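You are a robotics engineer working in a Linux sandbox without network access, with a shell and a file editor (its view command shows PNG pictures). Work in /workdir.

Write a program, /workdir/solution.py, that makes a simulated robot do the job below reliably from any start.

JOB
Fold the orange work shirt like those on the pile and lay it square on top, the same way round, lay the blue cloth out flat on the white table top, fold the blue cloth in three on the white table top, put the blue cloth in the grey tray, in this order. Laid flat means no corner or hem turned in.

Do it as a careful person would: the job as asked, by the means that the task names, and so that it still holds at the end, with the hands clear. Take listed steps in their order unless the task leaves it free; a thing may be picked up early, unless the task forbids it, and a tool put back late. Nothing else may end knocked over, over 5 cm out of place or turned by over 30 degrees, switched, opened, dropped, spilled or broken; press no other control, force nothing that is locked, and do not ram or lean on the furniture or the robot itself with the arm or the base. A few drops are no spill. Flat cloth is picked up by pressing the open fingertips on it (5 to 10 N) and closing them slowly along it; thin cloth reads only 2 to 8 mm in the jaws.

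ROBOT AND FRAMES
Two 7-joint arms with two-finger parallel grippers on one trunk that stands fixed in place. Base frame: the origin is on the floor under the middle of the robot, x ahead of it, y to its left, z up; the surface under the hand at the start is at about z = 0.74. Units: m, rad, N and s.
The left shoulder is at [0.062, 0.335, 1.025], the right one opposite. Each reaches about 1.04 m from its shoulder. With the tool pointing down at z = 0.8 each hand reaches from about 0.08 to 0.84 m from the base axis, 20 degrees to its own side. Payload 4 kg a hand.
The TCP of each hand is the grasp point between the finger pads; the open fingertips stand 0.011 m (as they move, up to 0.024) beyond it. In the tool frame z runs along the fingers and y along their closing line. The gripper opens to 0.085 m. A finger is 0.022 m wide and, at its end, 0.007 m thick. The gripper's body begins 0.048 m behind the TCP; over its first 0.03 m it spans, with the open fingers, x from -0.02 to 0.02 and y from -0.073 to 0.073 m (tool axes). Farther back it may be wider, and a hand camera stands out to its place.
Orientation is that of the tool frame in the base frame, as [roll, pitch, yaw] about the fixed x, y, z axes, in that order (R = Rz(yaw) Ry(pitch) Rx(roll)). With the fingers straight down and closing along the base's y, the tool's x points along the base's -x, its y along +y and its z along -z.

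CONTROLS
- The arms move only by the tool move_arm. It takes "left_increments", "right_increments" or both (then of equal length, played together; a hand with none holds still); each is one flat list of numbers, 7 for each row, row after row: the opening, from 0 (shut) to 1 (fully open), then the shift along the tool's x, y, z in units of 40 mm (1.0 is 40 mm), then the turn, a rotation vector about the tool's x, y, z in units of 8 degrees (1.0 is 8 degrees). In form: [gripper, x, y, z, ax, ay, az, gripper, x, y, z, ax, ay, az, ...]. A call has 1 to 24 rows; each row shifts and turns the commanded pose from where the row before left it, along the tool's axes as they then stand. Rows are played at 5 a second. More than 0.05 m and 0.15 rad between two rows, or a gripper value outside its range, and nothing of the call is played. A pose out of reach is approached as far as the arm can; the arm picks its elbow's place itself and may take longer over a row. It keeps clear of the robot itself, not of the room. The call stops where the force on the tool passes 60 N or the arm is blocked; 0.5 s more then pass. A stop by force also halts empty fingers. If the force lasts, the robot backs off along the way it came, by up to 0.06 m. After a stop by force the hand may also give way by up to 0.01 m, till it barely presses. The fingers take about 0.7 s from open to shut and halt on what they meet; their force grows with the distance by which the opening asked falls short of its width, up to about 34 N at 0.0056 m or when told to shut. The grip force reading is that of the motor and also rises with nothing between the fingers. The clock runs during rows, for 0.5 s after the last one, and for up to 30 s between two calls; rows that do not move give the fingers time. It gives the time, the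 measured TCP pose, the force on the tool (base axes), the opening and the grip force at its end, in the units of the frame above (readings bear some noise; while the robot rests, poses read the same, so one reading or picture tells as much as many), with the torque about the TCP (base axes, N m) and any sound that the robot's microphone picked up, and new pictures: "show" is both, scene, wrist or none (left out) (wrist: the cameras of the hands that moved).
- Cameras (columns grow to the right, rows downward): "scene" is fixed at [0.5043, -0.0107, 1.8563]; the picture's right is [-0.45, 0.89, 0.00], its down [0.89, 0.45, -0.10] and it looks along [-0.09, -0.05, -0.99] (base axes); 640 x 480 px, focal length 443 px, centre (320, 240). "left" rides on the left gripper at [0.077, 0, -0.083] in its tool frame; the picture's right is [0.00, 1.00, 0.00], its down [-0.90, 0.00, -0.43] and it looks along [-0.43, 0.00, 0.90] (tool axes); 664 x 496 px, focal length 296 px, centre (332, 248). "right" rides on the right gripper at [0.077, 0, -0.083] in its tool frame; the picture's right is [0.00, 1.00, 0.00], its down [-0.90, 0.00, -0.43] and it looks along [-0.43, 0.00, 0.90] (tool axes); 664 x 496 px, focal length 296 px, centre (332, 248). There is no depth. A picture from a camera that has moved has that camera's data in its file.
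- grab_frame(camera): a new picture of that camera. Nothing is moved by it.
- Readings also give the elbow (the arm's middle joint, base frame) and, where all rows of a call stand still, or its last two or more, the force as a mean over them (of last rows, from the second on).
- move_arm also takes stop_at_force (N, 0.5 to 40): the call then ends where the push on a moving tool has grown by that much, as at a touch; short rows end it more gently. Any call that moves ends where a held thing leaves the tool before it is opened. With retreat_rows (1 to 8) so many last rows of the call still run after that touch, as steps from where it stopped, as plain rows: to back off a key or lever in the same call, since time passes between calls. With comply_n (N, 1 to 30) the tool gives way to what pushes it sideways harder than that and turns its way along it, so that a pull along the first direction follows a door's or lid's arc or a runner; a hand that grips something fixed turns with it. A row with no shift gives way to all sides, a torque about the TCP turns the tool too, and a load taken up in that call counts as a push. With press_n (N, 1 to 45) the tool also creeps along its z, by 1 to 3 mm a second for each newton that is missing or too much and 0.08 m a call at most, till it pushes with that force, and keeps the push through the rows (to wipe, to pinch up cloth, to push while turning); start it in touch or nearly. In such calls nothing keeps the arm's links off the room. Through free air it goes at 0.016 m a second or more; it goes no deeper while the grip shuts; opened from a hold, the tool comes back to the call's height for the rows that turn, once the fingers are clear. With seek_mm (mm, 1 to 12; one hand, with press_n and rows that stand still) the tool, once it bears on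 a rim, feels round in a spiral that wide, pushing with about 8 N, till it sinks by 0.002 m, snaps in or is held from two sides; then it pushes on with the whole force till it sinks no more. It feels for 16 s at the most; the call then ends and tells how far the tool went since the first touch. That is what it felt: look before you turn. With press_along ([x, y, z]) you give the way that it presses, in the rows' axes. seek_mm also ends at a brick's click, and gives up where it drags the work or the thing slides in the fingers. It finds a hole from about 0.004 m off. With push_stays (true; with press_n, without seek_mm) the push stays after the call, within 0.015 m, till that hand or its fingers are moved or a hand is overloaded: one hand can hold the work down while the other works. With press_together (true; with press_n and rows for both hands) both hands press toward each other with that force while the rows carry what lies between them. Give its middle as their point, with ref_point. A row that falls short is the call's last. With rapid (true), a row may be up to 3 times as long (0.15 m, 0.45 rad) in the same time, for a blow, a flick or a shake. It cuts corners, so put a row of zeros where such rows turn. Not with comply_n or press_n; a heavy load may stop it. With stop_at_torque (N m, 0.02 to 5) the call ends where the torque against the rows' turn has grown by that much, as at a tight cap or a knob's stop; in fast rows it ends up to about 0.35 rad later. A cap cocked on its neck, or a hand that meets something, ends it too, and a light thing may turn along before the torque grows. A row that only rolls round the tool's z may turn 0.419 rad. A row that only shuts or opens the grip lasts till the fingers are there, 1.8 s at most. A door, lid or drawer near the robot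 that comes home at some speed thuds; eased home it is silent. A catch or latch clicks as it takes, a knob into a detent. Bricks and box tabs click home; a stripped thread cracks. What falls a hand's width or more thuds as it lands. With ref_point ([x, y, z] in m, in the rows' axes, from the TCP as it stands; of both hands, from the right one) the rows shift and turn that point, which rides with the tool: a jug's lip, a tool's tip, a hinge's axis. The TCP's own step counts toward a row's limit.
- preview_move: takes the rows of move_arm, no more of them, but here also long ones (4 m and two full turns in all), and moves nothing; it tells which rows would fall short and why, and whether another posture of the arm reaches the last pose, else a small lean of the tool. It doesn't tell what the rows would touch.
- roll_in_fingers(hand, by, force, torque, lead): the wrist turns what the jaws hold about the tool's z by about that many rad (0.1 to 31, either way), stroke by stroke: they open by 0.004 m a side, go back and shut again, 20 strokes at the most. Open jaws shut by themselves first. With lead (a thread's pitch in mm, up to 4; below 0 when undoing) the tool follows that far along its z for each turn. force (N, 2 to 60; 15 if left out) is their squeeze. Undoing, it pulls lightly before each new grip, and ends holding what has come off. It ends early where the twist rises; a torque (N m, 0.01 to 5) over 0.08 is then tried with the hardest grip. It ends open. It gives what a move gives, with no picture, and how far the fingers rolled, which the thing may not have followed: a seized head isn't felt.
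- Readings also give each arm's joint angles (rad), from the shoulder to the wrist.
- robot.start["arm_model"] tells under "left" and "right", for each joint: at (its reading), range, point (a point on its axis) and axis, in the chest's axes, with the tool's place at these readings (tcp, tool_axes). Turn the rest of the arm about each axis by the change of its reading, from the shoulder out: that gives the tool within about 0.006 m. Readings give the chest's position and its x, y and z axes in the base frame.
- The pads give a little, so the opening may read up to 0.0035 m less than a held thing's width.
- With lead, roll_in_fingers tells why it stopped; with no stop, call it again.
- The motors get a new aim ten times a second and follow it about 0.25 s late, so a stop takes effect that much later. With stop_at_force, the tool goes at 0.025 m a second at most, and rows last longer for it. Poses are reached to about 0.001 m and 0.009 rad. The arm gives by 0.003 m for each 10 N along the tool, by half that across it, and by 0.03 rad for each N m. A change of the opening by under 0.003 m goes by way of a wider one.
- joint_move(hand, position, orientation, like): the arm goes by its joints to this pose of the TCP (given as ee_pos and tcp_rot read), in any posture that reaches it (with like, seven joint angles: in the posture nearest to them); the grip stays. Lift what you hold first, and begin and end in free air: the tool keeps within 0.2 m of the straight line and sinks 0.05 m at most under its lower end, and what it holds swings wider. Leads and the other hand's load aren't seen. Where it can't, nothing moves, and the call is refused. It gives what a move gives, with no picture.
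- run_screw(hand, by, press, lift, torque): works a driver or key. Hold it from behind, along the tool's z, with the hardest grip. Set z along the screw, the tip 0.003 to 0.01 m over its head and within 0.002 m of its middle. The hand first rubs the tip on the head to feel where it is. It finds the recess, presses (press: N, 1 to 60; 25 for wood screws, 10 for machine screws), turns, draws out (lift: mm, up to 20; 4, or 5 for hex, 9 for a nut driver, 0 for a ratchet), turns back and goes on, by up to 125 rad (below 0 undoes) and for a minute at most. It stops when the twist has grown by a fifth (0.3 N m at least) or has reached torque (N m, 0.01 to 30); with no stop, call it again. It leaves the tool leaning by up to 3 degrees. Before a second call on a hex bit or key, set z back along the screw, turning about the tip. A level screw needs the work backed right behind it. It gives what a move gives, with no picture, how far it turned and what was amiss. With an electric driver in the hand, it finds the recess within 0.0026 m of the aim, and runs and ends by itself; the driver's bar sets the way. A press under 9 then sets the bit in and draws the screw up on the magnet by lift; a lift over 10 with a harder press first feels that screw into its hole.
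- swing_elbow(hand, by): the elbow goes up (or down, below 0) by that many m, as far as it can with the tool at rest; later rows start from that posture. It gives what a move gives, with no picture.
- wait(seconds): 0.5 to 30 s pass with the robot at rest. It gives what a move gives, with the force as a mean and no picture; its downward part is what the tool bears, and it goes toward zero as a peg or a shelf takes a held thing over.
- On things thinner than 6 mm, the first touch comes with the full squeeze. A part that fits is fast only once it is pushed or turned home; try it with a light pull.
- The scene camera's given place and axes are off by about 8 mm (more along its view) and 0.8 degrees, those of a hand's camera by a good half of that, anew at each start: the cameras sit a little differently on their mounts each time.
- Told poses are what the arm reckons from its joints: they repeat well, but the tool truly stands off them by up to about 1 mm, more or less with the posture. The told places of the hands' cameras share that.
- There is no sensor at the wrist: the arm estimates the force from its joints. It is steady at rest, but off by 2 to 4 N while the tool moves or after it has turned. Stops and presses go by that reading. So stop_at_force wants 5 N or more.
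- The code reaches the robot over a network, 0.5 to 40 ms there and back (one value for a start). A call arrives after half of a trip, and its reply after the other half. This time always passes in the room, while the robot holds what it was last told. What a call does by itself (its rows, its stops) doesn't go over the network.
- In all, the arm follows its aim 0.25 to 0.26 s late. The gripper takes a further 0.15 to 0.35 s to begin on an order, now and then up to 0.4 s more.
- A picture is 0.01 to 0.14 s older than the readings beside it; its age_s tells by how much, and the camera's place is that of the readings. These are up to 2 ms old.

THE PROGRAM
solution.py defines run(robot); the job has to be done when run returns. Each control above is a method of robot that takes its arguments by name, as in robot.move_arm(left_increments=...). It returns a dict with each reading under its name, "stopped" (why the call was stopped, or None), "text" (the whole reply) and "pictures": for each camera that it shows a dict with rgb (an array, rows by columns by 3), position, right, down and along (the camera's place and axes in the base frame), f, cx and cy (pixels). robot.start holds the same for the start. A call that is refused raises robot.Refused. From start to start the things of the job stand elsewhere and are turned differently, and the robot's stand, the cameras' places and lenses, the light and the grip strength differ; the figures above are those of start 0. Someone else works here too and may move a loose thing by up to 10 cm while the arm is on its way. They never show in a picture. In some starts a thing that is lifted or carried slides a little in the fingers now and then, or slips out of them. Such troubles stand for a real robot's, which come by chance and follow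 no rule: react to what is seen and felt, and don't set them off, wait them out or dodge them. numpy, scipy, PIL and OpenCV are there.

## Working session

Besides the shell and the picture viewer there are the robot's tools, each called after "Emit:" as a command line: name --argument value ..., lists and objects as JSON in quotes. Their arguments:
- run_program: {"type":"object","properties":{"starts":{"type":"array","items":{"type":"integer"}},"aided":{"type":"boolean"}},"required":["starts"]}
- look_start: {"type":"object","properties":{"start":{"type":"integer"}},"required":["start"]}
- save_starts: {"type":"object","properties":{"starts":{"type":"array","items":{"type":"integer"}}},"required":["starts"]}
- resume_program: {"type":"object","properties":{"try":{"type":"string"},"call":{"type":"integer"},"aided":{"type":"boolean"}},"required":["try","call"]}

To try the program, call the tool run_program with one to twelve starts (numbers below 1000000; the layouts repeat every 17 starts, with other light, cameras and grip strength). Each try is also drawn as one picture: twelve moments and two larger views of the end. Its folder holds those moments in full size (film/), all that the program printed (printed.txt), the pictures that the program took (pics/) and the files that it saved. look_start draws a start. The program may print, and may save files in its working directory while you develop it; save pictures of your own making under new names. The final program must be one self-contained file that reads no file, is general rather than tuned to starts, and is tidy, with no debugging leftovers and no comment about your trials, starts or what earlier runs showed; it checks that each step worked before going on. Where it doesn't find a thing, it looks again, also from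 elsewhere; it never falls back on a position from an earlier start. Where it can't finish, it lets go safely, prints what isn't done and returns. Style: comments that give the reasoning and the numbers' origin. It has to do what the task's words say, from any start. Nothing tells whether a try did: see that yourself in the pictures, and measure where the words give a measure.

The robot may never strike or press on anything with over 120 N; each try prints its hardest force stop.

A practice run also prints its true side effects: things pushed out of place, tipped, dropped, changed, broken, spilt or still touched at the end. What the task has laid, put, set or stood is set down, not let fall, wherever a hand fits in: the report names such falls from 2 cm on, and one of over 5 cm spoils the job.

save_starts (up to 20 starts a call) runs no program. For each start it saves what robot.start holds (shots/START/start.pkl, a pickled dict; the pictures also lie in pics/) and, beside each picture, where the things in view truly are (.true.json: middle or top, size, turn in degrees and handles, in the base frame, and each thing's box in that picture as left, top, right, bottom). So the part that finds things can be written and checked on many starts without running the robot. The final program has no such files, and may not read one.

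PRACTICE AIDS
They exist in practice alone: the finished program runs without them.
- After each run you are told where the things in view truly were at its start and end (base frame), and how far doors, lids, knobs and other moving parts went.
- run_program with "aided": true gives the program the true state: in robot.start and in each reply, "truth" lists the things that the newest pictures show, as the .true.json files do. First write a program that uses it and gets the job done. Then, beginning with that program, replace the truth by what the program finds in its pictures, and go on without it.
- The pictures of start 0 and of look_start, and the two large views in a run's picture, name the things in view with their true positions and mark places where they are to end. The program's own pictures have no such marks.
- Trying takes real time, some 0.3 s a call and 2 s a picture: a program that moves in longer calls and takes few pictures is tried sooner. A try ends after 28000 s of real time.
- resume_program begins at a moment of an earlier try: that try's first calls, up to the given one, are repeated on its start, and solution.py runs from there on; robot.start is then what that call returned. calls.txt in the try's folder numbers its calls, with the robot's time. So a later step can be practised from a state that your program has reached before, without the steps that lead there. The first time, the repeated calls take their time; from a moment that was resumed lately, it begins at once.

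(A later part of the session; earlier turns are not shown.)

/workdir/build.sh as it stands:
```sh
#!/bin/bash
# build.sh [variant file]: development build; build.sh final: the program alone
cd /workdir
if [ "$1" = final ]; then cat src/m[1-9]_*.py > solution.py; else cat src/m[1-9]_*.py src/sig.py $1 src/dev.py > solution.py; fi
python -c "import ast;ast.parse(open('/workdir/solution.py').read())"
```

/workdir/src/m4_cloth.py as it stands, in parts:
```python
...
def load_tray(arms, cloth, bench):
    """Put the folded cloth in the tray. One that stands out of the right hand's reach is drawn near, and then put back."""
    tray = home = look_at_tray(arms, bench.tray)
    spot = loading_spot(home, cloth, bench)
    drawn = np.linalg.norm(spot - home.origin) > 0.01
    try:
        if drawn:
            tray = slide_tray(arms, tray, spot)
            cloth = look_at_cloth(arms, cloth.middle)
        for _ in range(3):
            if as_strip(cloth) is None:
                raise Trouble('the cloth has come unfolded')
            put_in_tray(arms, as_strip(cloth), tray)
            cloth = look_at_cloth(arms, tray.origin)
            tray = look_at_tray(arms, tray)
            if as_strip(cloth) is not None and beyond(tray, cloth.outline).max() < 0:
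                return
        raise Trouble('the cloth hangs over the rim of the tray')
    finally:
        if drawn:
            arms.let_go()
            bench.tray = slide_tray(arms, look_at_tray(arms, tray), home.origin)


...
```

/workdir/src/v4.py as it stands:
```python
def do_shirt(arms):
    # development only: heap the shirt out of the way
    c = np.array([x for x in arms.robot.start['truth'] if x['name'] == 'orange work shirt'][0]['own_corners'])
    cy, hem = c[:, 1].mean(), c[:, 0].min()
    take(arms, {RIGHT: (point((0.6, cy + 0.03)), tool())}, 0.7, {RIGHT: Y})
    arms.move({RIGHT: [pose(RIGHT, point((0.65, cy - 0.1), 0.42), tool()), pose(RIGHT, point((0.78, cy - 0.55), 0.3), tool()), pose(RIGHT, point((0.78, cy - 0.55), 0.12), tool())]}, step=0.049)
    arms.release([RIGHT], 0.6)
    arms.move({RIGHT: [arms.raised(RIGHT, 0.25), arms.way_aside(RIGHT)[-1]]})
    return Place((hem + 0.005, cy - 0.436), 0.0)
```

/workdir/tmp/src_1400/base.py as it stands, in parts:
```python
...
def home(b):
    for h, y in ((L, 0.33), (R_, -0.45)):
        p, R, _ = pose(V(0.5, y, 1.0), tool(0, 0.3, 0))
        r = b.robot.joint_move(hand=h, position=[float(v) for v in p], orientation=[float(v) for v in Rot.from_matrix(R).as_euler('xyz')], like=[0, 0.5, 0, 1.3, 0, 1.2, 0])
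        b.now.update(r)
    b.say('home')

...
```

```bash
cd /workdir && cat src/m2_eyes.py; cat brief.sh sh.sh lg.sh
```

```text
# ---------------------------------------------------------------- seeing

CELL = 0.0015                   # about one pixel of a hand camera 0.45 above the table
CORNER = np.array([0.1, -1.2])  # the map covers all that the hands can reach
MAP_SHAPE = (700, 1300)


def cells_to_xy(cells):
    return CORNER + CELL * np.asarray(cells, float)


def disc(radius):
    size = 2 * int(round(radius / CELL)) + 1
    return cv2.getStructuringElement(cv2.MORPH_ELLIPSE, (size, size))


def patches(mask, least):
    """The connected parts of a mask with at least that area, largest first."""
    labels, _ = ndimage.label(mask)
    areas = np.bincount(labels.ravel())[1:] * CELL ** 2
    return [labels == k + 1 for k in np.argsort(-areas) if areas[k] >= least]


def spread_of(mask):
    """The places of a mask's cells."""
    return cells_to_xy(np.argwhere(mask))


class View:
    """A hand camera's picture laid out on the level plane `height` above the table."""

    def __init__(self, picture, height=0.002):
        rgb = cv2.GaussianBlur(picture['rgb'].astype(np.float32), (0, 0), 0.7)
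        # The table is the commonest bright, pale thing in any picture: it gives the light's colour.
        value = rgb.mean(2)
        pale = np.ptp(rgb, axis=2) < 0.25 * value
        bright = pale & (value >= np.percentile(value[pale] if pale.any() else value, 60))
        rgb /= np.median(rgb[bright], axis=0) if bright.any() else 200.0

        rows, columns = np.ogrid[:MAP_SHAPE[0], :MAP_SHAPE[1]]
        offset = point(CORNER, height) - np.asarray(picture['position'])
        right, down, depth = ((offset @ axis + CELL * (rows * axis[0] + columns * axis[1])).astype(np.float32)
                              for axis in (np.asarray(picture[key]) for key in ('right', 'down', 'along')))
        right, down = right / np.maximum(depth, 0.01), down / np.maximum(depth, 0.01)
        u, v = picture['cx'] + picture['f'] * right - 0.5, picture['cy'] + picture['f'] * down - 0.5
        self.rgb = cv2.remap(rgb, u.astype(np.float32), v.astype(np.float32), cv2.INTER_LINEAR)
        self.value = self.rgb.mean(2)
        # The gripper is the only black thing in the lower part of its own camera's picture.
        gripper = cv2.dilate(((down > 0.15) & (self.rgb.max(2) < 0.3)).astype(np.uint8), disc(0.005)) > 0
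        inside = (u > 1) & (u < rgb.shape[1] - 2) & (v > 1) & (v < rgb.shape[0] - 2) & (depth > 0.05)
        self.seen = inside & ~gripper

        # Red less blue, over the sum, is about 0.4 on the shirt, -0.3 on the cloth and under 0.1 on
        # table, tray and floor. The blue of the furniture is greener: its green lies nearer its blue.
        red, green, blue = np.moveaxis(self.rgb, 2, 0)
        warmth = (red - blue) / (3 * self.value + 0.05)
        self.orange = inside & (warmth > 0.2) & (red > 1.25 * green)
        self.blue = inside & (warmth < -0.11) & (green - red < 0.56 * (blue - red))
        self.pale = self.seen & (np.abs(warmth) < 0.08)

    def sample(self, mask, place, along, across):
        """A mask on a grid in a place's own axes."""
        a, b = np.meshgrid(along, across, indexing='ij')
        xy = place.origin[:2] + a[..., None] * place.along[:2] + b[..., None] * place.across[:2]
        return ndimage.map_coordinates(mask, np.moveaxis((xy - CORNER) / CELL, 2, 0), order=0)


def steady_line(s, t):
    """Slope and offset of t over s, unmoved by a minority of stray points."""
    half = len(s) // 2
    slope = np.median((t[-half:] - t[:half]) / (s[-half:] - s[:half]))
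    return slope, np.median(t - slope * s)


# Both the loose shirt and those on the pile show an orange chest panel, 0.145 wide, between two
# white braces and above a white band. The middle of its lower edge is their landmark.
PANEL_WIDTH = 0.145


def find_panel(view, guess):
    """The chest panel near the guessed landmark, as a Place that points to the collar; or None."""
    along, across = np.arange(-0.15, 0.3, CELL), np.arange(-0.22, 0.22, CELL)
    for _ in range(2):
        orange = view.sample(view.orange, guess, along, across)
        pale = view.sample(view.pale, guess, along, across)
        middles = []
        for row, s in enumerate(along):
            edges = np.flatnonzero(np.diff(np.r_[0, orange[row], 0]))
            for first, last in zip(edges[::2], edges[1::2]):
                framed = 8 <= first and last < len(across) - 8 and pale[row, first - 8] and pale[row, last + 7]
                if framed and abs((last - first) * CELL - PANEL_WIDTH) < 0.025:
                    middles.append((s, (across[first] + across[last - 1]) / 2))
        if len(middles) * CELL < 0.08:
            return None
        s, t = np.array(middles).T
        slope, offset = steady_line(s, t)
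        s = s[np.abs(t - slope * s - offset) < 0.01]
        if len(s) * CELL < 0.08:
            return None
        # From well inside the panel, go down the shirt to where the band begins.
        inside = np.searchsorted(along, np.percentile(s, 25))
        columns = np.abs(across - offset - slope * along[inside]) < 0.05
        lower = along[inside] - CELL * np.median(np.argmin(orange[inside::-1, columns], axis=0))
        guess = Place(guess.at(lower, offset + slope * lower), guess.yaw + np.arctan(slope))
    return guess


def outline_of(mask):
    """A patch's outline as points 1 mm apart, anticlockwise seen from above."""
    contours, _ = cv2.findContours(mask.astype(np.uint8), cv2.RETR_EXTERNAL, cv2.CHAIN_APPROX_NONE)
    line = cells_to_xy(max(contours, key=len)[:, 0, ::-1])
    line = ndimage.gaussian_filter1d(line, 1.2, axis=0, mode='wrap')
    if cv2.contourArea(line.astype(np.float32), oriented=True) < 0:
        line = line[::-1]
    line = np.vstack([line, line[:1]])
    length = np.r_[0, np.cumsum(np.linalg.norm(np.diff(line, axis=0), axis=1))]
    steps = np.arange(0, length[-1], 0.001)
    return np.column_stack([np.interp(steps, length, line[:, k]) for k in (0, 1)])


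class Corner:
    """A point where an outline turns outward, with the directions of the edges after and before it."""

    def __init__(self, outline, index):
        fits = []
        for side in (1, -1):
            run = outline[(index + side * np.arange(6, 32)) % len(outline)]
            middle = run.mean(0)
            _, spreads, axes = np.linalg.svd(run - middle)
            fits.append((middle, axes[0] * np.sign(axes[0] @ (run[-1] - run[0])), spreads[1] / np.sqrt(len(run))))
        (p, after, bow_after), (q, before, bow_before) = fits
        self.after, self.before = np.r_[after, 0], np.r_[before, 0]
        self.inward = unit(self.after + self.before)
        self.angle = np.arccos(np.clip(after @ before, -1, 1))
        meet = p + after * np.linalg.lstsq(np.column_stack([after, -before]), q - p, rcond=None)[0][0]
        blunt = np.linalg.norm(meet - outline[index])
        self.tip = point(meet if blunt < 0.006 else outline[index])
        # How far the shorter of its two edges runs straight.
        rays = [Place(self.tip, bearing(edge)).local(outline).T for edge in (after, before)]
        self.straight = 0.001 * min(np.sum((along > 0) & (np.abs(across) < 0.1 * along + 0.003)) for along, across in rays)
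        # A cut corner is square and sharp with straight edges; a fold's is none of these. Under 2 is a sure one.
        self.doubt = abs(self.angle - QUARTER) / 0.25 + blunt / 0.003 + (bow_after + bow_before) / 0.002


def find_corners(outline):
    ahead, behind = np.roll(outline, -20, axis=0) - outline, np.roll(outline, 20, axis=0) - outline
    opening = np.arctan2(ahead[:, 0] * behind[:, 1] - ahead[:, 1] * behind[:, 0], (ahead * behind).sum(1)) % (2 * np.pi)
    sharpest = (opening == ndimage.minimum_filter1d(opening, 41, mode='wrap')) & (opening < 2.3)
    return [Corner(outline, index) for index in np.flatnonzero(sharpest)]


def find_cloth(view):
    """The blue cloth's patch: the largest one of its colour that lies mostly on white or grey; or None."""
    blue = cv2.morphologyEx(view.blue.astype(np.uint8), cv2.MORPH_CLOSE, disc(0.003))
    for patch in patches(cv2.morphologyEx(blue, cv2.MORPH_OPEN, disc(0.002)), 0.004):
        patch = ndimage.binary_fill_holes(patch)
        ring = (cv2.dilate(patch.astype(np.uint8), disc(0.02)) > 0) & ~patch & view.seen
        if ring.any() and np.mean(view.pale[ring] & (view.value[ring] > 0.25)) > 0.5:
            return patch
    return None


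TRAY_SIZE, TRAY_HEIGHT = (0.33, 0.15), 0.035    # outside, measured in the pictures
TRAY_SHOWS = 0.09               # the match below is 0.12 to 0.25 on the tray, 0.07 at most on the cloth, 0 on the table


def find_tray(pictures, xy, radius):
    """The tray's Place (along its length) within that radius of xy, and how well it shows.

    It may stand at the very edge of the table, against a grey floor, so its outline is matched as a
    whole: grey just inside the rim, white just outside it.
    """
    shrink = 3
    shades, foreign, count = 0.0, 0.0, 0.0
    for picture in pictures:
        view = View(picture, TRAY_HEIGHT)
        neutral = view.pale & (view.value > 0.3)
        shades = shades + neutral * (np.clip(view.value, 0.6, 0.95) - 0.78)
        foreign = foreign + (view.seen & ~neutral & ~view.blue)
        count = count + (view.seen & ~view.blue)
    shades, foreign = (cv2.resize((layer / np.maximum(count, 1)).astype(np.float32), None, fx=1 / shrink,
                                  fy=1 / shrink, interpolation=cv2.INTER_AREA) for layer in (shades, foreign))
    grid = np.moveaxis(np.mgrid[-48:49, -48:49], 0, 2) * CELL * shrink

    middles = cells_to_xy(shrink * np.moveaxis(np.indices(shades.shape), 0, 2) + (shrink - 1) / 2)
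    near = np.linalg.norm(middles - np.asarray(xy)[:2], axis=2) < radius

    def match(yaw):
        outside = (np.abs(Place((0, 0), yaw).local(grid)) - np.array(TRAY_SIZE) / 2).max(2)
        white = np.clip(1 - np.abs(outside - 0.008) / 0.01, 0, 1)
        grey = np.clip(1 - np.abs(outside + 0.008) / 0.01, 0, 1)
        floor = (outside < 0) / np.sum(outside < 0)
        score = (cv2.filter2D(shades, -1, white / white.sum() - grey / grey.sum(), borderType=cv2.BORDER_CONSTANT)
                 - 0.3 * cv2.filter2D(foreign, -1, floor, borderType=cv2.BORDER_CONSTANT))
        cell = np.unravel_index(np.argmax(np.where(near, score, -1)), score.shape)
        return float(score[cell]), yaw, cell

    _, rough, _ = max(match(yaw) for yaw in np.radians(np.arange(0, 180, 6)))
    score, yaw, cell = max(match(rough + by) for by in np.radians(np.arange(-4, 5)))
    return Place(middles[cell], yaw), score


#!/bin/bash
# brief.sh RUN: short logs of all its starts
for d in /workdir/runs/$1_*; do echo "== $(basename $d)"; ./lg.sh $d/log.txt 400 | grep -v "find_tray\|^  v[0-9]* [lr] *$\|ways_round\|locate\|holds" | awk '/^  v[0-9]+ /{t=$0; sub(/^  v[0-9]+ [lr] /,"",t); sub(/ *tray.*/,"",t); sub(/ *$/,"",t); if(t==last)next; last=t} {print}' | sed -e 's/look_at_cloth ([^)]*) -> //; s/CLOTH own//; s/ -> None//' | cut -c1-${2:-150}; done
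#!/bin/bash
for d in runs/$1_*; do echo == $d; sed -n '/lay_on_pile/,$p' $d/log.txt | grep -v "^  v\|locate\|File\|^    [a-z(_]*(\|\^\|Trace\|^$\|fold_side\|holds\|raise\|pile = \|KeyError" | cut -c1-${2:-170}; done
#!/bin/bash
sed -e "s/\"left joints allow[^\"]*\"//; s/\"right joints allow[^\"]*\"//; s/hand out of reach, approached as far as the arm can//; s/(1 is at the shoulder)//" "$1" | cut -c1-${2:-200}
```

```bash
cd /workdir && python - <<'E'
s=open('src/m4_cloth.py').read()
s=s.replace("""    drawn = np.linalg.norm(spot - home.origin) > 0.01
""","""    drawn = np.linalg.norm(spot - home.origin) > 0.03       # less is made up by a little more lean
""")
open('src/m4_cloth.py','w').write(s)
E
./build.sh src/v4.py
```

```text
(no output)
```

Emit:
run_program --starts '[3,11,2,14,4,7,9,13]' --aided true

```text
start 3: the program ran to its end; ended at 212 s after 84 calls; force stops 0; side effects: none; picture: runs/078_start3/film.png
truly, at the start (base frame, m): orange work shirt middle [0.645, -0.3, 0.742], its own corners (two of the hem, then the upper outer ends) [[0.278, -0.051, 0.742], [0.278, -0.549, 0.742], [0.827, -0.662, 0.741], [0.827, 0.062, 0.741]], the middle of its top edge [0.959, -0.3, 0.742], 100% lying open; blue cloth middle [0.419, 0.107, 0.753], its own corners [[0.337, 0.182, 0.742], [0.384, 0.105, 0.741], [0.396, -0.016, 0.741], [0.552, 0.087, 0.741]], 43% lying open; white table top top [0.63, -0.3, 0.74], turned -90.0 degrees; wash tray top [0.714, 0.315, 0.744], turned 138.0 degrees; grey tray middle [0.714, 0.315, 0.757], turned 138.0 degrees
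truly, at the end (base frame, m): blue cloth middle [0.726, 0.331, 0.749], its own corners [[0.862, 0.298, 0.745], [0.656, 0.447, 0.745], [0.616, 0.403, 0.746], [0.799, 0.217, 0.745]], 37% lying open; white table top top [0.63, -0.3, 0.74], turned -90.0 degrees; wash tray top [0.726, 0.325, 0.744], turned 138.0 degrees; grey tray middle [0.726, 0.325, 0.757], turned 138.0 degrees; folded orange work shirt middle [0.437, -0.736, 0.769], turned -89.0 degrees; folded orange work shirt middle [0.455, -0.743, 0.749], turned -91.0 degrees

start 11: the program ran to its end; ended at 166 s after 64 calls; force stops 0; side effects: none; picture: runs/078_start11/film.png
truly, at the start (base frame, m): orange work shirt middle [0.595, -0.25, 0.742], its own corners (two of the hem, then the upper outer ends) [[0.228, -0.001, 0.742], [0.228, -0.499, 0.742], [0.777, -0.612, 0.741], [0.777, 0.112, 0.741]], the middle of its top edge [0.909, -0.25, 0.742], 100% lying open; blue cloth middle [0.369, 0.157, 0.753], its own corners [[0.287, 0.232, 0.742], [0.334, 0.155, 0.741], [0.346, 0.034, 0.741], [0.502, 0.137, 0.741]], 43% lying open; white table top top [0.58, -0.25, 0.74], turned -90.0 degrees; wash tray top [0.754, 0.329, 0.744], turned 61.0 degrees; grey tray middle [0.754, 0.329, 0.757], turned 61.0 degrees
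truly, at the end (base frame, m): orange work shirt middle [0.778, -0.774, 0.774], its own corners (two of the hem, then the upper outer ends) [[0.704, -0.589, 0.743], [0.63, -0.654, 0.742], [0.764, -0.653, 0.742], [0.791, -0.63, 0.741]], the middle of its top edge [0.853, -0.824, 0.742], 17% lying open; blue cloth middle [0.742, 0.336, 0.748], its own corners [[0.71, 0.203, 0.748], [0.827, 0.435, 0.75], [0.767, 0.468, 0.745], [0.663, 0.251, 0.745]], 38% lying open; white table top top [0.58, -0.25, 0.74], turned -90.0 degrees; wash tray top [0.754, 0.333, 0.744], turned 62.0 degrees; grey tray middle [0.754, 0.333, 0.757], turned 62.0 degrees; folded orange work shirt middle [0.387, -0.686, 0.769], turned -89.0 degrees; folded orange work shirt middle [0.405, -0.693, 0.749], turned -91.0 degrees

start 2: the program ran to its end; ended at 183 s after 78 calls; force stops 0; side effects: none; picture: runs/078_start2/film.png
truly, at the start (base frame, m): orange work shirt middle [0.595, -0.25, 0.742], its own corners (two of the hem, then the upper outer ends) [[0.228, -0.001, 0.742], [0.228, -0.499, 0.742], [0.777, -0.612, 0.741], [0.777, 0.112, 0.741]], the middle of its top edge [0.909, -0.25, 0.742], 100% lying open; blue cloth middle [0.369, 0.157, 0.753], its own corners [[0.287, 0.232, 0.742], [0.334, 0.155, 0.741], [0.346, 0.034, 0.741], [0.502, 0.137, 0.741]], 43% lying open; white table top top [0.58, -0.25, 0.74], turned -90.0 degrees; wash tray top [0.591, 0.444, 0.744], turned -172.0 degrees; grey tray middle [0.591, 0.444, 0.757], turned -172.0 degrees
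truly, at the end (base frame, m): orange work shirt middle [0.771, -0.776, 0.776], its own corners (two of the hem, then the upper outer ends) [[0.719, -0.605, 0.747], [0.599, -0.661, 0.752], [0.724, -0.674, 0.741], [0.762, -0.639, 0.755]], the middle of its top edge [0.849, -0.846, 0.742], 17% lying open; blue cloth middle [0.598, 0.431, 0.75], its own corners [[0.466, 0.405, 0.761], [0.72, 0.401, 0.76], [0.713, 0.435, 0.748], [0.482, 0.478, 0.745]], 36% lying open; white table top top [0.58, -0.25, 0.74], turned -90.0 degrees; wash tray top [0.591, 0.439, 0.744], turned -175.0 degrees; grey tray middle [0.591, 0.439, 0.757], turned -175.0 degrees; folded orange work shirt middle [0.387, -0.686, 0.769], turned -89.0 degrees; folded orange work shirt middle [0.405, -0.693, 0.749], turned -91.0 degrees

start 14: the program ran to its end; ended at 331 s after 131 calls; force stops 0; side effects: none; picture: runs/078_start14/film.png
truly, at the start (base frame, m): orange work shirt middle [0.595, -0.15, 0.742], its own corners (two of the hem, then the upper outer ends) [[0.228, 0.099, 0.742], [0.228, -0.399, 0.742], [0.777, -0.512, 0.741], [0.777, 0.212, 0.741]], the middle of its top edge [0.909, -0.15, 0.742], 100% lying open; blue cloth middle [0.369, 0.257, 0.753], its own corners [[0.287, 0.332, 0.742], [0.334, 0.255, 0.741], [0.346, 0.134, 0.741], [0.502, 0.237, 0.741]], 43% lying open; white table top top [0.58, -0.15, 0.74], turned -90.0 degrees; wash tray top [0.677, 0.355, 0.744], turned -176.0 degrees; grey tray middle [0.677, 0.355, 0.757], turned -176.0 degrees
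truly, at the end (base frame, m): blue cloth middle [0.678, 0.369, 0.75], its own corners [[0.804, 0.327, 0.755], [0.554, 0.308, 0.749], [0.577, 0.404, 0.745], [0.806, 0.388, 0.745]], 36% lying open; white table top top [0.58, -0.15, 0.74], turned -90.0 degrees; wash tray top [0.676, 0.358, 0.744], turned -176.0 degrees; folded orange work shirt middle [0.387, -0.586, 0.769], turned -89.0 degrees; folded orange work shirt middle [0.405, -0.593, 0.749], turned -91.0 degrees; grey tray middle [0.676, 0.358, 0.757], turned -176.0 degrees
Trying again: stopped in row 6 (left hand): the held thing left the tool; the commanded pose is now the measured one

start 4: the program ran to its end; ended at 504 s after 211 calls; force stops 0; side effects: none; picture: runs/078_start4/film.png
truly, at the start (base frame, m): orange work shirt middle [0.645, -0.3, 0.742], its own corners (two of the hem, then the upper outer ends) [[0.278, -0.051, 0.742], [0.278, -0.549, 0.742], [0.827, -0.662, 0.741], [0.827, 0.062, 0.741]], the middle of its top edge [0.959, -0.3, 0.742], 100% lying open; blue cloth middle [0.419, 0.107, 0.753], its own corners [[0.337, 0.182, 0.742], [0.384, 0.105, 0.741], [0.396, -0.016, 0.741], [0.552, 0.087, 0.741]], 43% lying open; white table top top [0.63, -0.3, 0.74], turned -90.0 degrees; wash tray top [0.692, 0.263, 0.744], turned 170.0 degrees; grey tray middle [0.692, 0.263, 0.757], turned 170.0 degrees
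truly, at the end (base frame, m): orange work shirt middle [0.786, -0.808, 0.769], its own corners (two of the hem, then the upper outer ends) [[0.725, -0.693, 0.75], [0.646, -0.703, 0.742], [0.742, -0.707, 0.741], [0.772, -0.649, 0.745]], the middle of its top edge [0.842, -0.699, 0.766], 19% lying open; blue cloth middle [0.695, 0.29, 0.751], its own corners [[0.816, 0.215, 0.745], [0.781, 0.294, 0.748], [0.575, 0.337, 0.745], [0.566, 0.278, 0.757]], 36% lying open; white table top top [0.63, -0.3, 0.74], turned -90.0 degrees; wash tray top [0.694, 0.268, 0.744], turned 170.0 degrees; grey tray middle [0.694, 0.268, 0.757], turned 170.0 degrees; folded orange work shirt middle [0.437, -0.736, 0.769], turned -89.0 degrees; folded orange work shirt middle [0.455, -0.743, 0.749], turned -91.0 degrees

start 7: the program ran to its end; ended at 172 s after 65 calls; force stops 0; side effects: none; picture: runs/078_start7/film.png
truly, at the start (base frame, m): orange work shirt middle [0.645, -0.35, 0.742], its own corners (two of the hem, then the upper outer ends) [[0.278, -0.101, 0.742], [0.278, -0.599, 0.742], [0.827, -0.712, 0.741], [0.827, 0.012, 0.741]], the middle of its top edge [0.959, -0.35, 0.742], 100% lying open; blue cloth middle [0.419, 0.057, 0.753], its own corners [[0.337, 0.132, 0.742], [0.384, 0.055, 0.741], [0.396, -0.066, 0.741], [0.552, 0.037, 0.741]], 43% lying open; white table top top [0.63, -0.35, 0.74], turned -90.0 degrees; wash tray top [0.695, 0.262, 0.744], turned 43.0 degrees; grey tray middle [0.695, 0.262, 0.757], turned 43.0 degrees
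truly, at the end (base frame, m): orange work shirt middle [0.785, -0.871, 0.775], its own corners (two of the hem, then the upper outer ends) [[0.713, -0.756, 0.744], [0.685, -0.787, 0.742], [0.74, -0.731, 0.741], [0.721, -0.727, 0.747]], the middle of its top edge [0.818, -0.828, 0.747], 17% lying open; blue cloth middle [0.712, 0.263, 0.75], its own corners [[0.629, 0.152, 0.749], [0.833, 0.317, 0.745], [0.762, 0.388, 0.745], [0.672, 0.167, 0.745]], 34% lying open; white table top top [0.63, -0.35, 0.74], turned -90.0 degrees; wash tray top [0.695, 0.262, 0.744], turned 43.0 degrees; grey tray middle [0.695, 0.262, 0.757], turned 43.0 degrees; folded orange work shirt middle [0.437, -0.786, 0.769], turned -89.0 degrees; folded orange work shirt middle [0.455, -0.793, 0.749], turned -91.0 degrees

start 9: the program ran to its end; ended at 205 s after 78 calls; force stops 0; side effects: none; picture: runs/078_start9/film.png
truly, at the start (base frame, m): orange work shirt middle [0.645, -0.3, 0.742], its own corners (two of the hem, then the upper outer ends) [[0.278, -0.051, 0.742], [0.278, -0.549, 0.742], [0.827, -0.662, 0.741], [0.827, 0.062, 0.741]], the middle of its top edge [0.959, -0.3, 0.742], 100% lying open; blue cloth middle [0.419, 0.107, 0.753], its own corners [[0.337, 0.182, 0.742], [0.384, 0.105, 0.741], [0.396, -0.016, 0.741], [0.552, 0.087, 0.741]], 43% lying open; white table top top [0.63, -0.3, 0.74], turned -90.0 degrees; wash tray top [0.661, 0.291, 0.744], turned -87.0 degrees; grey tray middle [0.661, 0.291, 0.757], turned -87.0 degrees; folded orange work shirt middle [0.437, -0.736, 0.769], turned -89.0 degrees; folded orange work shirt middle [0.455, -0.743, 0.749], turned -91.0 degrees
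truly, at the end (base frame, m): blue cloth middle [0.673, 0.281, 0.748], its own corners [[0.647, 0.156, 0.745], [0.712, 0.164, 0.748], [0.685, 0.419, 0.748], [0.662, 0.406, 0.745]], 38% lying open; white table top top [0.63, -0.3, 0.74], turned -90.0 degrees; wash tray top [0.665, 0.29, 0.744], turned -88.0 degrees; grey tray middle [0.665, 0.29, 0.757], turned -88.0 degrees; folded orange work shirt middle [0.437, -0.736, 0.769], turned -89.0 degrees; folded orange work shirt middle [0.455, -0.743, 0.749], turned -91.0 degrees

start 13: the program ran to its end; ended at 472 s after 183 calls; force stops 0; side effects: none; picture: runs/078_start13/film.png
truly, at the start (base frame, m): orange work shirt middle [0.595, -0.35, 0.742], its own corners (two of the hem, then the upper outer ends) [[0.228, -0.101, 0.742], [0.228, -0.599, 0.742], [0.777, -0.712, 0.741], [0.777, 0.012, 0.741]], the middle of its top edge [0.909, -0.35, 0.742], 100% lying open; blue cloth middle [0.369, 0.057, 0.753], its own corners [[0.287, 0.132, 0.742], [0.334, 0.055, 0.741], [0.346, -0.066, 0.741], [0.502, 0.037, 0.741]], 43% lying open; white table top top [0.58, -0.35, 0.74], turned -90.0 degrees; wash tray top [0.71, 0.276, 0.744], turned 180.0 degrees
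truly, at the end (base frame, m): orange work shirt middle [0.771, -0.878, 0.773], its own corners (two of the hem, then the upper outer ends) [[0.722, -0.672, 0.742], [0.622, -0.762, 0.742], [0.782, -0.761, 0.741], [0.804, -0.739, 0.745]], the middle of its top edge [0.813, -0.96, 0.741], 17% lying open; blue cloth middle [0.717, 0.291, 0.749], its own corners [[0.59, 0.304, 0.745], [0.592, 0.23, 0.745], [0.849, 0.265, 0.745], [0.834, 0.361, 0.749]], 35% lying open; white table top top [0.58, -0.35, 0.74], turned -90.0 degrees; wash tray top [0.713, 0.287, 0.744], turned -173.0 degrees; grey tray middle [0.713, 0.287, 0.757], turned -173.0 degrees; folded orange work shirt middle [0.387, -0.786, 0.769], turned -89.0 degrees; folded orange work shirt middle [0.405, -0.793, 0.749], turned -91.0 degrees
Trying again: a hand could not reach its place
```

```bash
cd /workdir; ls runs/078_start13 | head -20; for s in 13 14 4; do echo == $s; ./lg.sh runs/078_start$s/log.txt 300 | grep -v "find_tray\|^  v[0-9]* [lr] *$\|ways_round\|locate\|holds\|^  v" | sed -e 's/look_at_cloth ([^)]*) -> //; s/CLOTH own//; s/ -> None//' | cut -c1-130; done
```

```text
calls.txt
film
film.png
joints.txt
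log.txt
pics
printed.txt
solution.py
v01.json
v01.png
v02.json
v02.png
v03.json
v03.png
v04.json
v04.png
v05.json
v05.png
v06.json
v06.png
== 13
  stroke 0.70>0.00 r[0.602, -0.291, 0.744] gap 6.1 4.1s
[42s c13] Cloth(P(0.386,0.059,25.4) sh 0.441 size 0.183 0.224 dent 0.060 miss 0.056 [1.4, 1.0] False)
[57s c18] wipe r [[0.47, 0.04], [0.56, -0.01], [0.56, -0.1], [0.49, -0.16], [0.4, -0.22]]
[62s c22] Cloth(P(0.453,-0.090,28.2) sh 1.018 size 0.266 0.265 dent 0.007 miss 0.008 [0.7, 0.9, 1.3, 1.1] False)
[71s c26] wipe l [[0.49, 0.06], [0.51, 0.13]]
[74s c28] Cloth(P(0.472,-0.022,30.5) sh 1.037 size 0.268 0.267 dent 0.003 miss 0.007 [0.9, 0.9, 1.3, 0.9] True)
  stroke 0.42>0.00 l[0.438, 0.094, 0.743] gap 5.0 r[0.559, -0.111, 0.743] gap 0.0 3.3s
  stroke 0.00>0.42 l[0.45, 0.102, 0.741] gap 36.4 r[0.573, -0.104, 0.742] gap 36.7 3.4s
  stroke 0.38>0.00 l[0.438, 0.097, 0.743] gap 1.4 r[0.561, -0.11, 0.743] gap 6.1 3.1s
  stroke 0.00>0.38 r[0.572, -0.104, 0.742] gap 32.8 3.1s
  stroke 0.48>0.00 r[0.556, -0.113, 0.743] gap 2.5 3.5s
  stroke 0.00>0.22 l[0.304, 0.025, 0.744] gap 19.1 r[0.436, -0.19, 0.744] gap 18.7 2.6s
[105s c38] fold_in_three ()
[110s c40] Cloth(P(0.400,-0.069,28.3) sh 0.348 size 0.088 0.280 dent 0.004 miss 0.007 [1.9, 0.8, 1.9, 1.0] False)
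[114s c42] loading_spot (P(0.714,0.282,0.0)) -> [0.639, 0.232, 0.74]
[124s c49] slide_tray (P(0.714,0.282,0.0),[0.639, 0.232, 0.74]) -> P(0.637,0.233,2.0)
[127s c51] Cloth(P(0.400,-0.068,28.1) sh 0.345 size 0.087 0.279 dent 0.005 miss 0.006 [2.1, 1.0, 1.9, 0.9] False)
  stroke 0.90>0.00 l[0.355, 0.015, 0.743] gap 7.6 r[0.445, -0.152, 0.743] gap 8.6 9.0s
  !c54 ['right : row 19 (row 19: the arm would meet the other arm; s'] [0.73  0.235 0.877] [0.535 0.206 0.878]
[171s c66] slide_tray (P(0.641,0.233,2.0),[0.714, 0.282, 0.74]) -> P(0.714,0.291,4.0)
[179s c72] Cloth(P(0.713,0.270,6.3) sh 0.300 size 0.282 0.080 dent 0.010 miss 0.008 [2.7, 1.3, 2.2] False)
  stroke 0.42>0.00 l[0.798, 0.283, 0.749] gap 4.7 8.5s
  stroke 0.00>0.42 l[0.327, -0.07, 0.744] gap 36.7 4.3s
[205s c77] hang_by_point ()
[209s c79] Cloth(P(0.394,-0.067,31.7) sh 0.316 size 0.193 0.169 dent 0.025 miss 0.078 [1.6, 0.9, 2.9] False)
[223s c83] wipe r [[0.41, 0.02], [0.44, 0.11], [0.53, 0.12], [0.59, 0.04], [0.61, -0.06], [0.63, -0.15], [0.63, -0.18]]
[226s c85] Cloth(P(0.610,-0.098,-33.0) sh 0.335 size 0.196 0.168 dent 0.015 miss 0.074 [1.1, 1.2] False)
[237s c89] wipe r [[0.52, -0.11], [0.43, -0.08], [0.36, -0.01], [0.29, 0.06]]
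[241s c93] Cloth(P(0.390,-0.022,-9.4) sh 0.397 size 0.162 0.244 dent 0.025 miss 0.060 [1.3, 1.3, 1.4] False)
[254s c97] wipe r [[0.34, -0.07], [0.31, -0.17], [0.37, -0.25], [0.46, -0.23], [0.51, -0.15], [0.56, -0.06], [0.6, 0.03], [0.61, 0
[259s c99] Cloth(P(0.558,-0.004,-13.1) sh 0.417 size 0.165 0.245 dent 0.023 miss 0.056 [2.0, 1.2, 1.3] False)
[275s c103] wipe r [[0.65, -0.09], [0.7, -0.17], [0.67, -0.26], [0.58, -0.28], [0.5, -0.22], [0.43, -0.14], [0.36, -0.07], [0.29, 
[278s c105] Cloth(P(0.391,-0.092,-9.8) sh 0.423 size 0.163 0.256 dent 0.018 miss 0.061 [0.9, 1.8, 1.7] False)
  stroke 0.42>0.00 l[0.322, -0.014, 0.743] gap 2.5 r[0.485, -0.044, 0.743] gap 2.5 3.3s
  stroke 0.00>0.42 l[0.585, 0.042, 0.742] gap 36.4 r[0.588, -0.163, 0.742] gap 36.4 3.3s
[297s c110] hang_by_hem ((C(0.531,-0.043,1.8),C(0.277,0.007,1.7)))
[301s c112] Cloth(P(0.480,-0.062,-0.0) sh 0.872 size 0.265 0.253 dent 0.047 miss 0.035 [1.4, 1.2, 1.3, 1.6] False)
[308s c115] wipe r [[0.4, -0.16], [0.38, -0.26], [0.36, -0.33]]
[310s c117] Cloth(P(0.423,-0.181,24.9) sh 1.018 size 0.272 0.266 dent 0.007 miss 0.013 [1.0, 1.2, 1.2, 1.4] False)
[320s c121] wipe l [[0.48, -0.03], [0.52, 0.06], [0.53, 0.09]]
[323s c123] Cloth(P(0.466,-0.066,24.8) sh 1.028 size 0.272 0.267 dent 0.004 miss 0.014 [1.4, 1.2, 0.7, 1.5] False)
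[333s c127] wipe l [[0.32, -0.02], [0.25, 0.01]]
[338s c129] Cloth(P(0.403,-0.047,22.6) sh 1.056 size 0.269 0.271 dent 0.003 miss 0.010 [1.2, 1.2, 0.9, 1.1] True)
  stroke 0.42>0.00 l[0.381, 0.077, 0.743] gap 0.0 r[0.476, -0.146, 0.743] gap 0.0 3.4s
  stroke 0.00>0.42 l[0.395, 0.084, 0.741] gap 36.4 r[0.491, -0.141, 0.742] gap 36.4 3.3s
  stroke 0.38>0.00 l[0.383, 0.078, 0.743] gap 0.0 r[0.476, -0.146, 0.743] gap 2.2 3.6s
  stroke 0.00>0.38 l[0.396, 0.084, 0.742] gap 32.4 3.1s
  stroke 0.48>0.00 l[0.378, 0.076, 0.743] gap 6.8 3.5s
  stroke 0.00>0.48 l[0.395, 0.084, 0.741] gap 41.0 3.5s
  stroke 0.54>0.00 l[0.377, 0.075, 0.743] gap 2.5 3.7s
  stroke 0.00>0.22 l[0.247, 0.027, 0.748] gap 18.4 r[0.337, -0.21, 0.747] gap 18.7 2.5s
[378s c142] fold_in_three ()
[382s c144] Cloth(P(0.327,-0.091,23.3) sh 0.334 size 0.088 0.267 dent 0.003 miss 0.006 [2.4, 1.0, 2.0, 1.7] False)
[386s c146] loading_spot (P(0.714,0.286,5.0)) -> [0.639, 0.236, 0.74]
[397s c153] slide_tray (P(0.714,0.286,5.0),[0.639, 0.236, 0.74]) -> P(0.641,0.237,7.0)
[401s c155] Cloth(P(0.328,-0.090,23.4) sh 0.331 size 0.087 0.266 dent 0.004 miss 0.006 [2.3, 0.9, 2.3, 1.4] False)
  stroke 0.90>0.00 l[0.291, -0.004, 0.744] gap 6.8 r[0.367, -0.177, 0.743] gap 6.8 13.3s
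  !c158 ['left : row 20 (row 20: the arm would meet the other arm; sh', 'right hand out of reach, approached as far as the arm can
  stroke 0.00>0.90 l[0.735, 0.249, 0.738] gap 77.0 r[0.548, 0.225, 0.738] gap 76.7 6.3s
[453s c168] put_in_tray (P(0.328,-0.090,113.4),P(0.641,0.237,7.0))
[456s c170] Cloth(P(0.640,0.233,10.3) sh 0.378 size 0.279 0.100 dent 0.004 miss 0.011 [1.0] False)
[472s c183] slide_tray (P(0.641,0.242,7.0),[0.714, 0.286, 0.74]) -> P(0.714,0.291,9.0)
real 1098
== 14
  stroke 0.70>0.00 r[0.603, -0.091, 0.744] gap 7.2 4.6s
[42s c13] Cloth(P(0.390,0.262,25.9) sh 0.415 size 0.177 0.217 dent 0.058 miss 0.053 [1.4, 0.9, 2.8] False)
[56s c18] wipe r [[0.36, 0.16], [0.31, 0.07], [0.34, -0.02], [0.43, -0.05], [0.52, -0.09], [0.62, -0.12]]
[60s c20] Cloth(P(0.467,-0.054,22.5) sh 0.731 size 0.255 0.263 dent 0.005 miss 0.116 [1.7, 0.8, 1.0] False)
[67s c23] wipe r [[0.45, -0.09], [0.42, -0.18], [0.38, -0.27], [0.37, -0.3]]
[72s c27] Cloth(P(0.388,-0.249,22.3) sh 0.754 size 0.258 0.260 dent 0.005 miss 0.103 [1.6, 0.9, 1.0] False)
[83s c31] wipe l [[0.45, -0.11], [0.48, -0.02], [0.52, 0.08], [0.53, 0.1]]
[87s c33] Cloth(P(0.468,-0.046,22.1) sh 0.984 size 0.261 0.259 dent 0.002 miss 0.007 [0.8, 1.3, 0.8, 0.9] True)
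  stroke 0.42>0.00 l[0.449, 0.07, 0.743] gap 1.2 r[0.54, -0.143, 0.743] gap 2.4 3.9s
  !c37 ['stopped in row 6 (left hand): the held thing left the tool; the commanded pose is now the measured one'] [0.323 0.029 0.7
[107s c41] Cloth(P(0.413,-0.073,17.9) sh 0.391 size 0.105 0.263 dent 0.003 miss 0.008 [1.1, 1.2, 1.4, 0.7] False)
  stroke 0.42>0.00 l[0.353, -0.002, 0.744] gap 3.2 r[0.408, -0.162, 0.745] gap 3.6 3.3s
  stroke 0.00>0.42 r[0.412, -0.177, 0.743] gap 35.6 3.3s
  stroke 0.38>0.00 r[0.407, -0.166, 0.744] gap 3.6 3.6s
  stroke 0.00>0.38 r[0.412, -0.18, 0.744] gap 32.8 3.1s
  stroke 0.48>0.00 r[0.406, -0.161, 0.745] gap 3.6 4.0s
  stroke 0.00>0.48 r[0.412, -0.179, 0.742] gap 41.3 3.6s
  stroke 0.54>0.00 r[0.407, -0.16, 0.744] gap 4.4 3.7s
  stroke 0.00>0.54 r[0.413, -0.18, 0.741] gap 46.4 3.7s
  stroke 0.36>0.00 r[0.408, -0.166, 0.744] gap 2.4 3.1s
  stroke 0.00>0.42 l[0.347, 0.041, 0.741] gap 36.9 r[0.347, -0.165, 0.741] gap 35.6 3.3s
[162s c58] hang_by_hem ((C(0.329,0.038,0.7),C(0.412,-0.211,1.1)))
[165s c60] Cloth(P(0.426,-0.057,1.9) sh 0.610 size 0.170 0.262 dent 0.005 miss 0.022 [1.6, 1.0, 1.3] False)
[172s c63] wipe r [[0.5, -0.16], [0.57, -0.23], [0.65, -0.29]]
[175s c65] Cloth(P(0.567,-0.187,5.9) sh 0.653 size 0.176 0.260 dent 0.002 miss 0.018 [1.6, 1.3, 1.1] False)
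[185s c69] wipe l [[0.62, -0.07], [0.68, 0.01], [0.72, 0.07]]
[190s c71] Cloth(P(0.663,-0.049,5.7) sh 0.659 size 0.176 0.261 dent 0.002 miss 0.020 [1.6, 1.0, 1.1] False)
  stroke 0.42>0.00 l[0.733, 0.042, 0.743] gap 3.2 r[0.748, -0.121, 0.743] gap 2.7 3.4s
  stroke 0.00>0.42 l[0.588, 0.039, 0.741] gap 35.6 r[0.587, -0.162, 0.742] gap 35.6 4.0s
[212s c76] hang_by_hem ((C(0.761,-0.168,1.0),C(0.735,0.088,1.1)))
[215s c78] Cloth(P(0.478,-0.067,0.8) sh 0.914 size 0.252 0.260 dent 0.011 miss 0.015 [0.9, 1.2, 1.6, 1.0] False)
[225s c82] wipe l [[0.38, 0.04], [0.33, 0.12]]
[231s c86] Cloth(P(0.423,-0.003,-6.7) sh 0.993 size 0.261 0.262 dent 0.004 miss 0.007 [1.0, 1.4, 1.5, 1.0] True)
  stroke 0.42>0.00 l[0.464, 0.11, 0.743] gap 2.7 r[0.436, -0.121, 0.743] gap 1.6 3.3s
  stroke 0.00>0.22 l[0.319, 0.134, 0.744] gap 19.6 r[0.291, -0.112, 0.745] gap 19.2 2.5s
[244s c90] fold_in_three ()
[249s c92] Cloth(P(0.343,0.008,-5.4) sh 0.361 size 0.268 0.093 dent 0.002 miss 0.009 [1.7, 1.3, 2.3, 1.8] False)
[252s c94] loading_spot (P(0.677,0.359,4.0)) -> [0.628, 0.259, 0.74]
[263s c101] slide_tray (P(0.677,0.359,4.0),[0.628, 0.259, 0.74]) -> P(0.628,0.260,4.0)
[266s c103] Cloth(P(0.347,0.012,-5.3) sh 0.369 size 0.271 0.094 dent 0.003 miss 0.009 [1.9, 1.2, 2.7, 1.9] False)
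  stroke 0.90>0.00 l[0.358, 0.106, 0.744] gap 5.2 r[0.339, -0.081, 0.744] gap 4.8 10.1s
  stroke 0.00>0.90 l[0.722, 0.266, 0.737] gap 77.5 r[0.534, 0.254, 0.74] gap 76.8 5.1s
[310s c116] put_in_tray (P(0.347,0.012,84.7),P(0.628,0.260,4.0))
[313s c118] Cloth(P(0.632,0.266,4.1) sh 0.365 size 0.267 0.100 dent 0.008 miss 0.010 [1.2, 1.5, 1.8, 1.4] False)
[331s c131] slide_tray (P(0.628,0.260,4.0),[0.678, 0.359, 0.74]) -> P(0.677,0.363,4.0)
real 884
== 4
  stroke 0.70>0.00 r[0.602, -0.241, 0.743] gap 5.5 4.1s
[40s c13] Cloth(P(0.435,0.113,25.4) sh 0.421 size 0.179 0.219 dent 0.059 miss 0.054 [1.6, 1.0] False)
[56s c18] wipe r [[0.52, 0.09], [0.61, 0.05], [0.61, -0.05], [0.53, -0.11], [0.45, -0.17], [0.41, -0.2]]
[59s c20] Cloth(P(0.477,-0.069,18.1) sh 1.052 size 0.272 0.269 dent 0.004 miss 0.018 [0.8, 0.9, 1.1] False)
[64s c23] wipe r [[0.62, -0.14], [0.69, -0.17]]
[68s c25] Cloth(P(0.541,-0.099,18.7) sh 1.071 size 0.272 0.271 dent 0.004 miss 0.018 [1.0, 1.1, 1.2] False)
[73s c28] wipe r [[0.39, -0.02], [0.32, 0.01]]
[77s c30] Cloth(P(0.477,-0.067,18.1) sh 1.071 size 0.273 0.271 dent 0.004 miss 0.018 [0.7, 1.0, 0.9] False)
  stroke 0.42>0.00 l[0.329, -0.023, 0.742] gap 2.4 r[0.386, -0.188, 0.742] gap 1.7 3.3s
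  stroke 0.00>0.42 l[0.396, 0.039, 0.741] gap 36.0 r[0.397, -0.173, 0.741] gap 36.5 3.3s
[96s c35] hang_by_hem ((C(0.305,0.019,0.9),C(0.390,-0.235,0.7)))
[100s c37] Cloth(P(0.517,-0.069,-3.2) sh 1.025 size 0.271 0.272 dent 0.006 miss 0.033 [2.8, 1.2, 0.9] False)
[106s c40] wipe r [[0.41, -0.16], [0.33, -0.2], [0.3, -0.22]]
[110s c44] Cloth(P(0.422,-0.130,-9.2) sh 1.074 size 0.272 0.272 dent 0.003 miss 0.018 [1.7, 1.2, 1.0] False)
[116s c47] wipe r [[0.52, -0.27], [0.56, -0.33]]
[120s c49] Cloth(P(0.462,-0.190,-8.6) sh 1.080 size 0.273 0.272 dent 0.002 miss 0.018 [1.6, 1.1, 0.9] False)
[125s c52] wipe r [[0.36, -0.06], [0.32, 0.0]]
[129s c56] Cloth(P(0.422,-0.132,-9.1) sh 1.082 size 0.273 0.274 dent 0.003 miss 0.019 [1.6, 1.0, 0.6] False)
  stroke 0.42>0.00 l[0.495, -0.272, 0.744] gap 0.0 r[0.316, -0.238, 0.744] gap 2.4 3.3s
  stroke 0.00>0.42 l[0.508, -0.275, 0.742] gap 36.0 3.4s
  stroke 0.38>0.00 l[0.496, -0.27, 0.744] gap 1.7 3.1s
  stroke 0.00>0.42 l[0.637, 0.035, 0.741] gap 36.5 r[0.638, -0.171, 0.741] gap 36.7 3.3s
[159s c64] hang_by_hem ((C(0.269,-0.242,1.6),C(0.535,-0.287,1.0)))
[163s c66] Cloth(P(0.527,-0.076,0.0) sh 0.958 size 0.243 0.283 dent 0.012 miss 0.022 [1.1, 1.2, 2.8] False)
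[169s c69] wipe r [[0.43, -0.2], [0.38, -0.25]]
[172s c71] Cloth(P(0.488,-0.124,1.5) sh 1.075 size 0.272 0.274 dent 0.003 miss 0.019 [0.8, 0.8, 2.1] False)
[181s c75] wipe l [[0.6, -0.0], [0.66, 0.05]]
[184s c77] Cloth(P(0.539,-0.074,2.2) sh 1.077 size 0.272 0.274 dent 0.003 miss 0.019 [0.8, 1.3, 1.6] False)
[190s c80] wipe r [[0.66, -0.19], [0.71, -0.24]]
[193s c82] Cloth(P(0.590,-0.121,0.3) sh 1.087 size 0.273 0.274 dent 0.003 miss 0.018 [1.1, 1.2, 1.7] False)
  stroke 0.42>0.00 l[0.719, -0.029, 0.743] gap 2.4 r[0.719, -0.208, 0.742] gap 1.9 3.4s
  stroke 0.00>0.42 l[0.636, 0.04, 0.741] gap 36.0 r[0.637, -0.175, 0.741] gap 36.0 3.3s
[214s c87] hang_by_hem ((C(0.726,-0.255,1.2),C(0.726,0.018,1.7)))
[218s c89] Cloth(P(0.524,-0.068,3.3) sh 1.001 size 0.263 0.282 dent 0.007 miss 0.021 [0.9, 1.2, 1.0] False)
[224s c92] wipe r [[0.63, -0.18], [0.69, -0.25]]
[227s c94] Cloth(P(0.578,-0.131,-1.5) sh 1.090 size 0.275 0.272 dent 0.003 miss 0.018 [1.0, 0.6, 0.8] False)
[233s c97] wipe r [[0.46, -0.25], [0.4, -0.3]]
[235s c99] Cloth(P(0.527,-0.181,-2.2) sh 1.091 size 0.275 0.272 dent 0.002 miss 0.018 [1.0, 1.2, 0.6] False)
[241s c102] wipe r [[0.65, -0.07], [0.7, -0.01]]
[244s c104] Cloth(P(0.581,-0.132,-0.4) sh 1.092 size 0.274 0.275 dent 0.003 miss 0.018 [0.8, 1.4, 0.6] False)
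  stroke 0.42>0.00 l[0.669, -0.262, 0.75] gap 1.9 3.3s
  stroke 0.42>0.00 r[0.491, -0.256, 0.742] gap 5.3 3.4s
  stroke 0.00>0.42 r[0.475, -0.256, 0.741] gap 36.0 3.3s
  stroke 0.38>0.00 r[0.487, -0.257, 0.742] gap 2.4 3.1s
  stroke 0.00>0.42 l[0.636, 0.039, 0.741] gap 36.5 r[0.637, -0.176, 0.741] gap 36.0 3.3s
[279s c113] hang_by_hem ((C(0.444,-0.266,0.8),C(0.714,-0.270,1.4)))
[283s c115] Cloth(P(0.535,-0.072,1.7) sh 0.985 size 0.267 0.276 dent 0.009 miss 0.028 [1.0, 0.9] False)
[289s c118] wipe r [[0.65, -0.18], [0.74, -0.22]]
[293s c120] Cloth(P(0.605,-0.123,11.6) sh 1.074 size 0.273 0.273 dent 0.005 miss 0.016 [1.3, 1.8, 0.8] False)
[298s c123] wipe r [[0.46, -0.03], [0.38, 0.02]]
[302s c125] Cloth(P(0.522,-0.071,12.7) sh 1.077 size 0.273 0.273 dent 0.006 miss 0.017 [1.0, 1.9, 0.8] False)
[311s c129] wipe l [[0.61, 0.07], [0.65, 0.13]]
[315s c131] Cloth(P(0.561,-0.013,11.1) sh 1.082 size 0.273 0.272 dent 0.006 miss 0.016 [1.2, 1.6, 0.7] False)
  stroke 0.42>0.00 l[0.668, 0.097, 0.742] gap 2.9 r[0.704, -0.069, 0.743] gap 1.9 3.8s
  stroke 0.00>0.42 l[0.636, 0.038, 0.741] gap 36.0 r[0.635, -0.176, 0.741] gap 36.5 3.3s
[335s c136] hang_by_hem ((C(0.722,-0.115,1.2),C(0.668,0.145,1.6)))
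[340s c138] Cloth(P(0.516,-0.069,-1.3) sh 1.064 size 0.272 0.273 dent 0.006 miss 0.018 [1.6, 1.4, 0.9] False)
[350s c142] wipe l [[0.64, 0.04], [0.69, 0.09]]
[356s c146] Cloth(P(0.567,-0.025,-1.3) sh 1.092 size 0.273 0.274 dent 0.004 miss 0.017 [0.8, 1.6, 0.6] False)
[365s c150] wipe l [[0.45, 0.1], [0.4, 0.15]]
[368s c152] Cloth(P(0.511,0.033,-0.9) sh 1.035 size 0.266 0.267 dent 0.004 miss 0.017 [0.8, 1.4, 0.6] False)
  stroke 0.42>0.00 l[0.427, 0.156, 0.742] gap 1.7 r[0.598, 0.155, 0.743] gap 2.4 3.3s
  stroke 0.00>0.42 l[0.639, 0.036, 0.741] gap 36.5 r[0.637, -0.172, 0.741] gap 36.0 3.3s
[389s c157] hang_by_hem ((C(0.644,0.163,1.4),C(0.379,0.168,0.6)))
[393s c159] Cloth(P(0.519,-0.083,-0.8) sh 1.017 size 0.275 0.264 dent 0.018 miss 0.027 [1.3] False)
[399s c162] wipe r [[0.41, -0.2], [0.35, -0.25]]
[401s c164] Cloth(P(0.470,-0.130,0.0) sh 1.078 size 0.272 0.274 dent 0.003 miss 0.015 [0.9, 1.9, 1.5] False)
  stroke 0.42>0.00 l[0.502, -0.005, 0.742] gap 1.2 r[0.501, -0.252, 0.742] gap 1.9 3.4s
  stroke 0.00>0.22 l[0.343, 0.001, 0.744] gap 18.5 r[0.343, -0.257, 0.745] gap 18.7 2.5s
[414s c168] fold_in_three ()
[418s c170] Cloth(P(0.390,-0.128,-2.0) sh 0.381 size 0.278 0.102 dent 0.007 miss 0.010 [1.3, 0.8, 2.6, 0.9] False)
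[421s c172] loading_spot (P(0.691,0.269,170.0)) -> [0.616, 0.194, 0.74]
[432s c179] slide_tray (P(0.691,0.269,170.0),[0.616, 0.194, 0.74]) -> P(0.614,0.197,170.0)
[436s c181] Cloth(P(0.393,-0.128,-1.1) sh 0.376 size 0.277 0.102 dent 0.008 miss 0.010 [1.0, 1.3, 2.9, 1.4] False)
  stroke 0.90>0.00 l[0.396, -0.033, 0.744] gap 12.5 r[0.394, -0.223, 0.744] gap 4.8 6.1s
  !c184 ['right : row 19 (row 19: the arm would meet the other arm; s'] [0.708 0.181 0.88 ] [0.513 0.201 0.882]
  stroke 0.00>0.90 l[0.709, 0.18, 0.737] gap 78.0 r[0.521, 0.214, 0.736] gap 77.3 10.1s
[483s c194] put_in_tray (P(0.393,-0.128,88.9),P(0.614,0.197,170.0))
[489s c198] Cloth(P(0.624,0.215,-9.8) sh 0.375 size 0.105 0.272 dent 0.013 miss 0.011 [1.2, 1.1, 1.3, 1.6] False)
[504s c211] slide_tray (P(0.614,0.197,170.0),[0.691, 0.269, 0.74]) -> P(0.691,0.273,170.0)
real 1122
```

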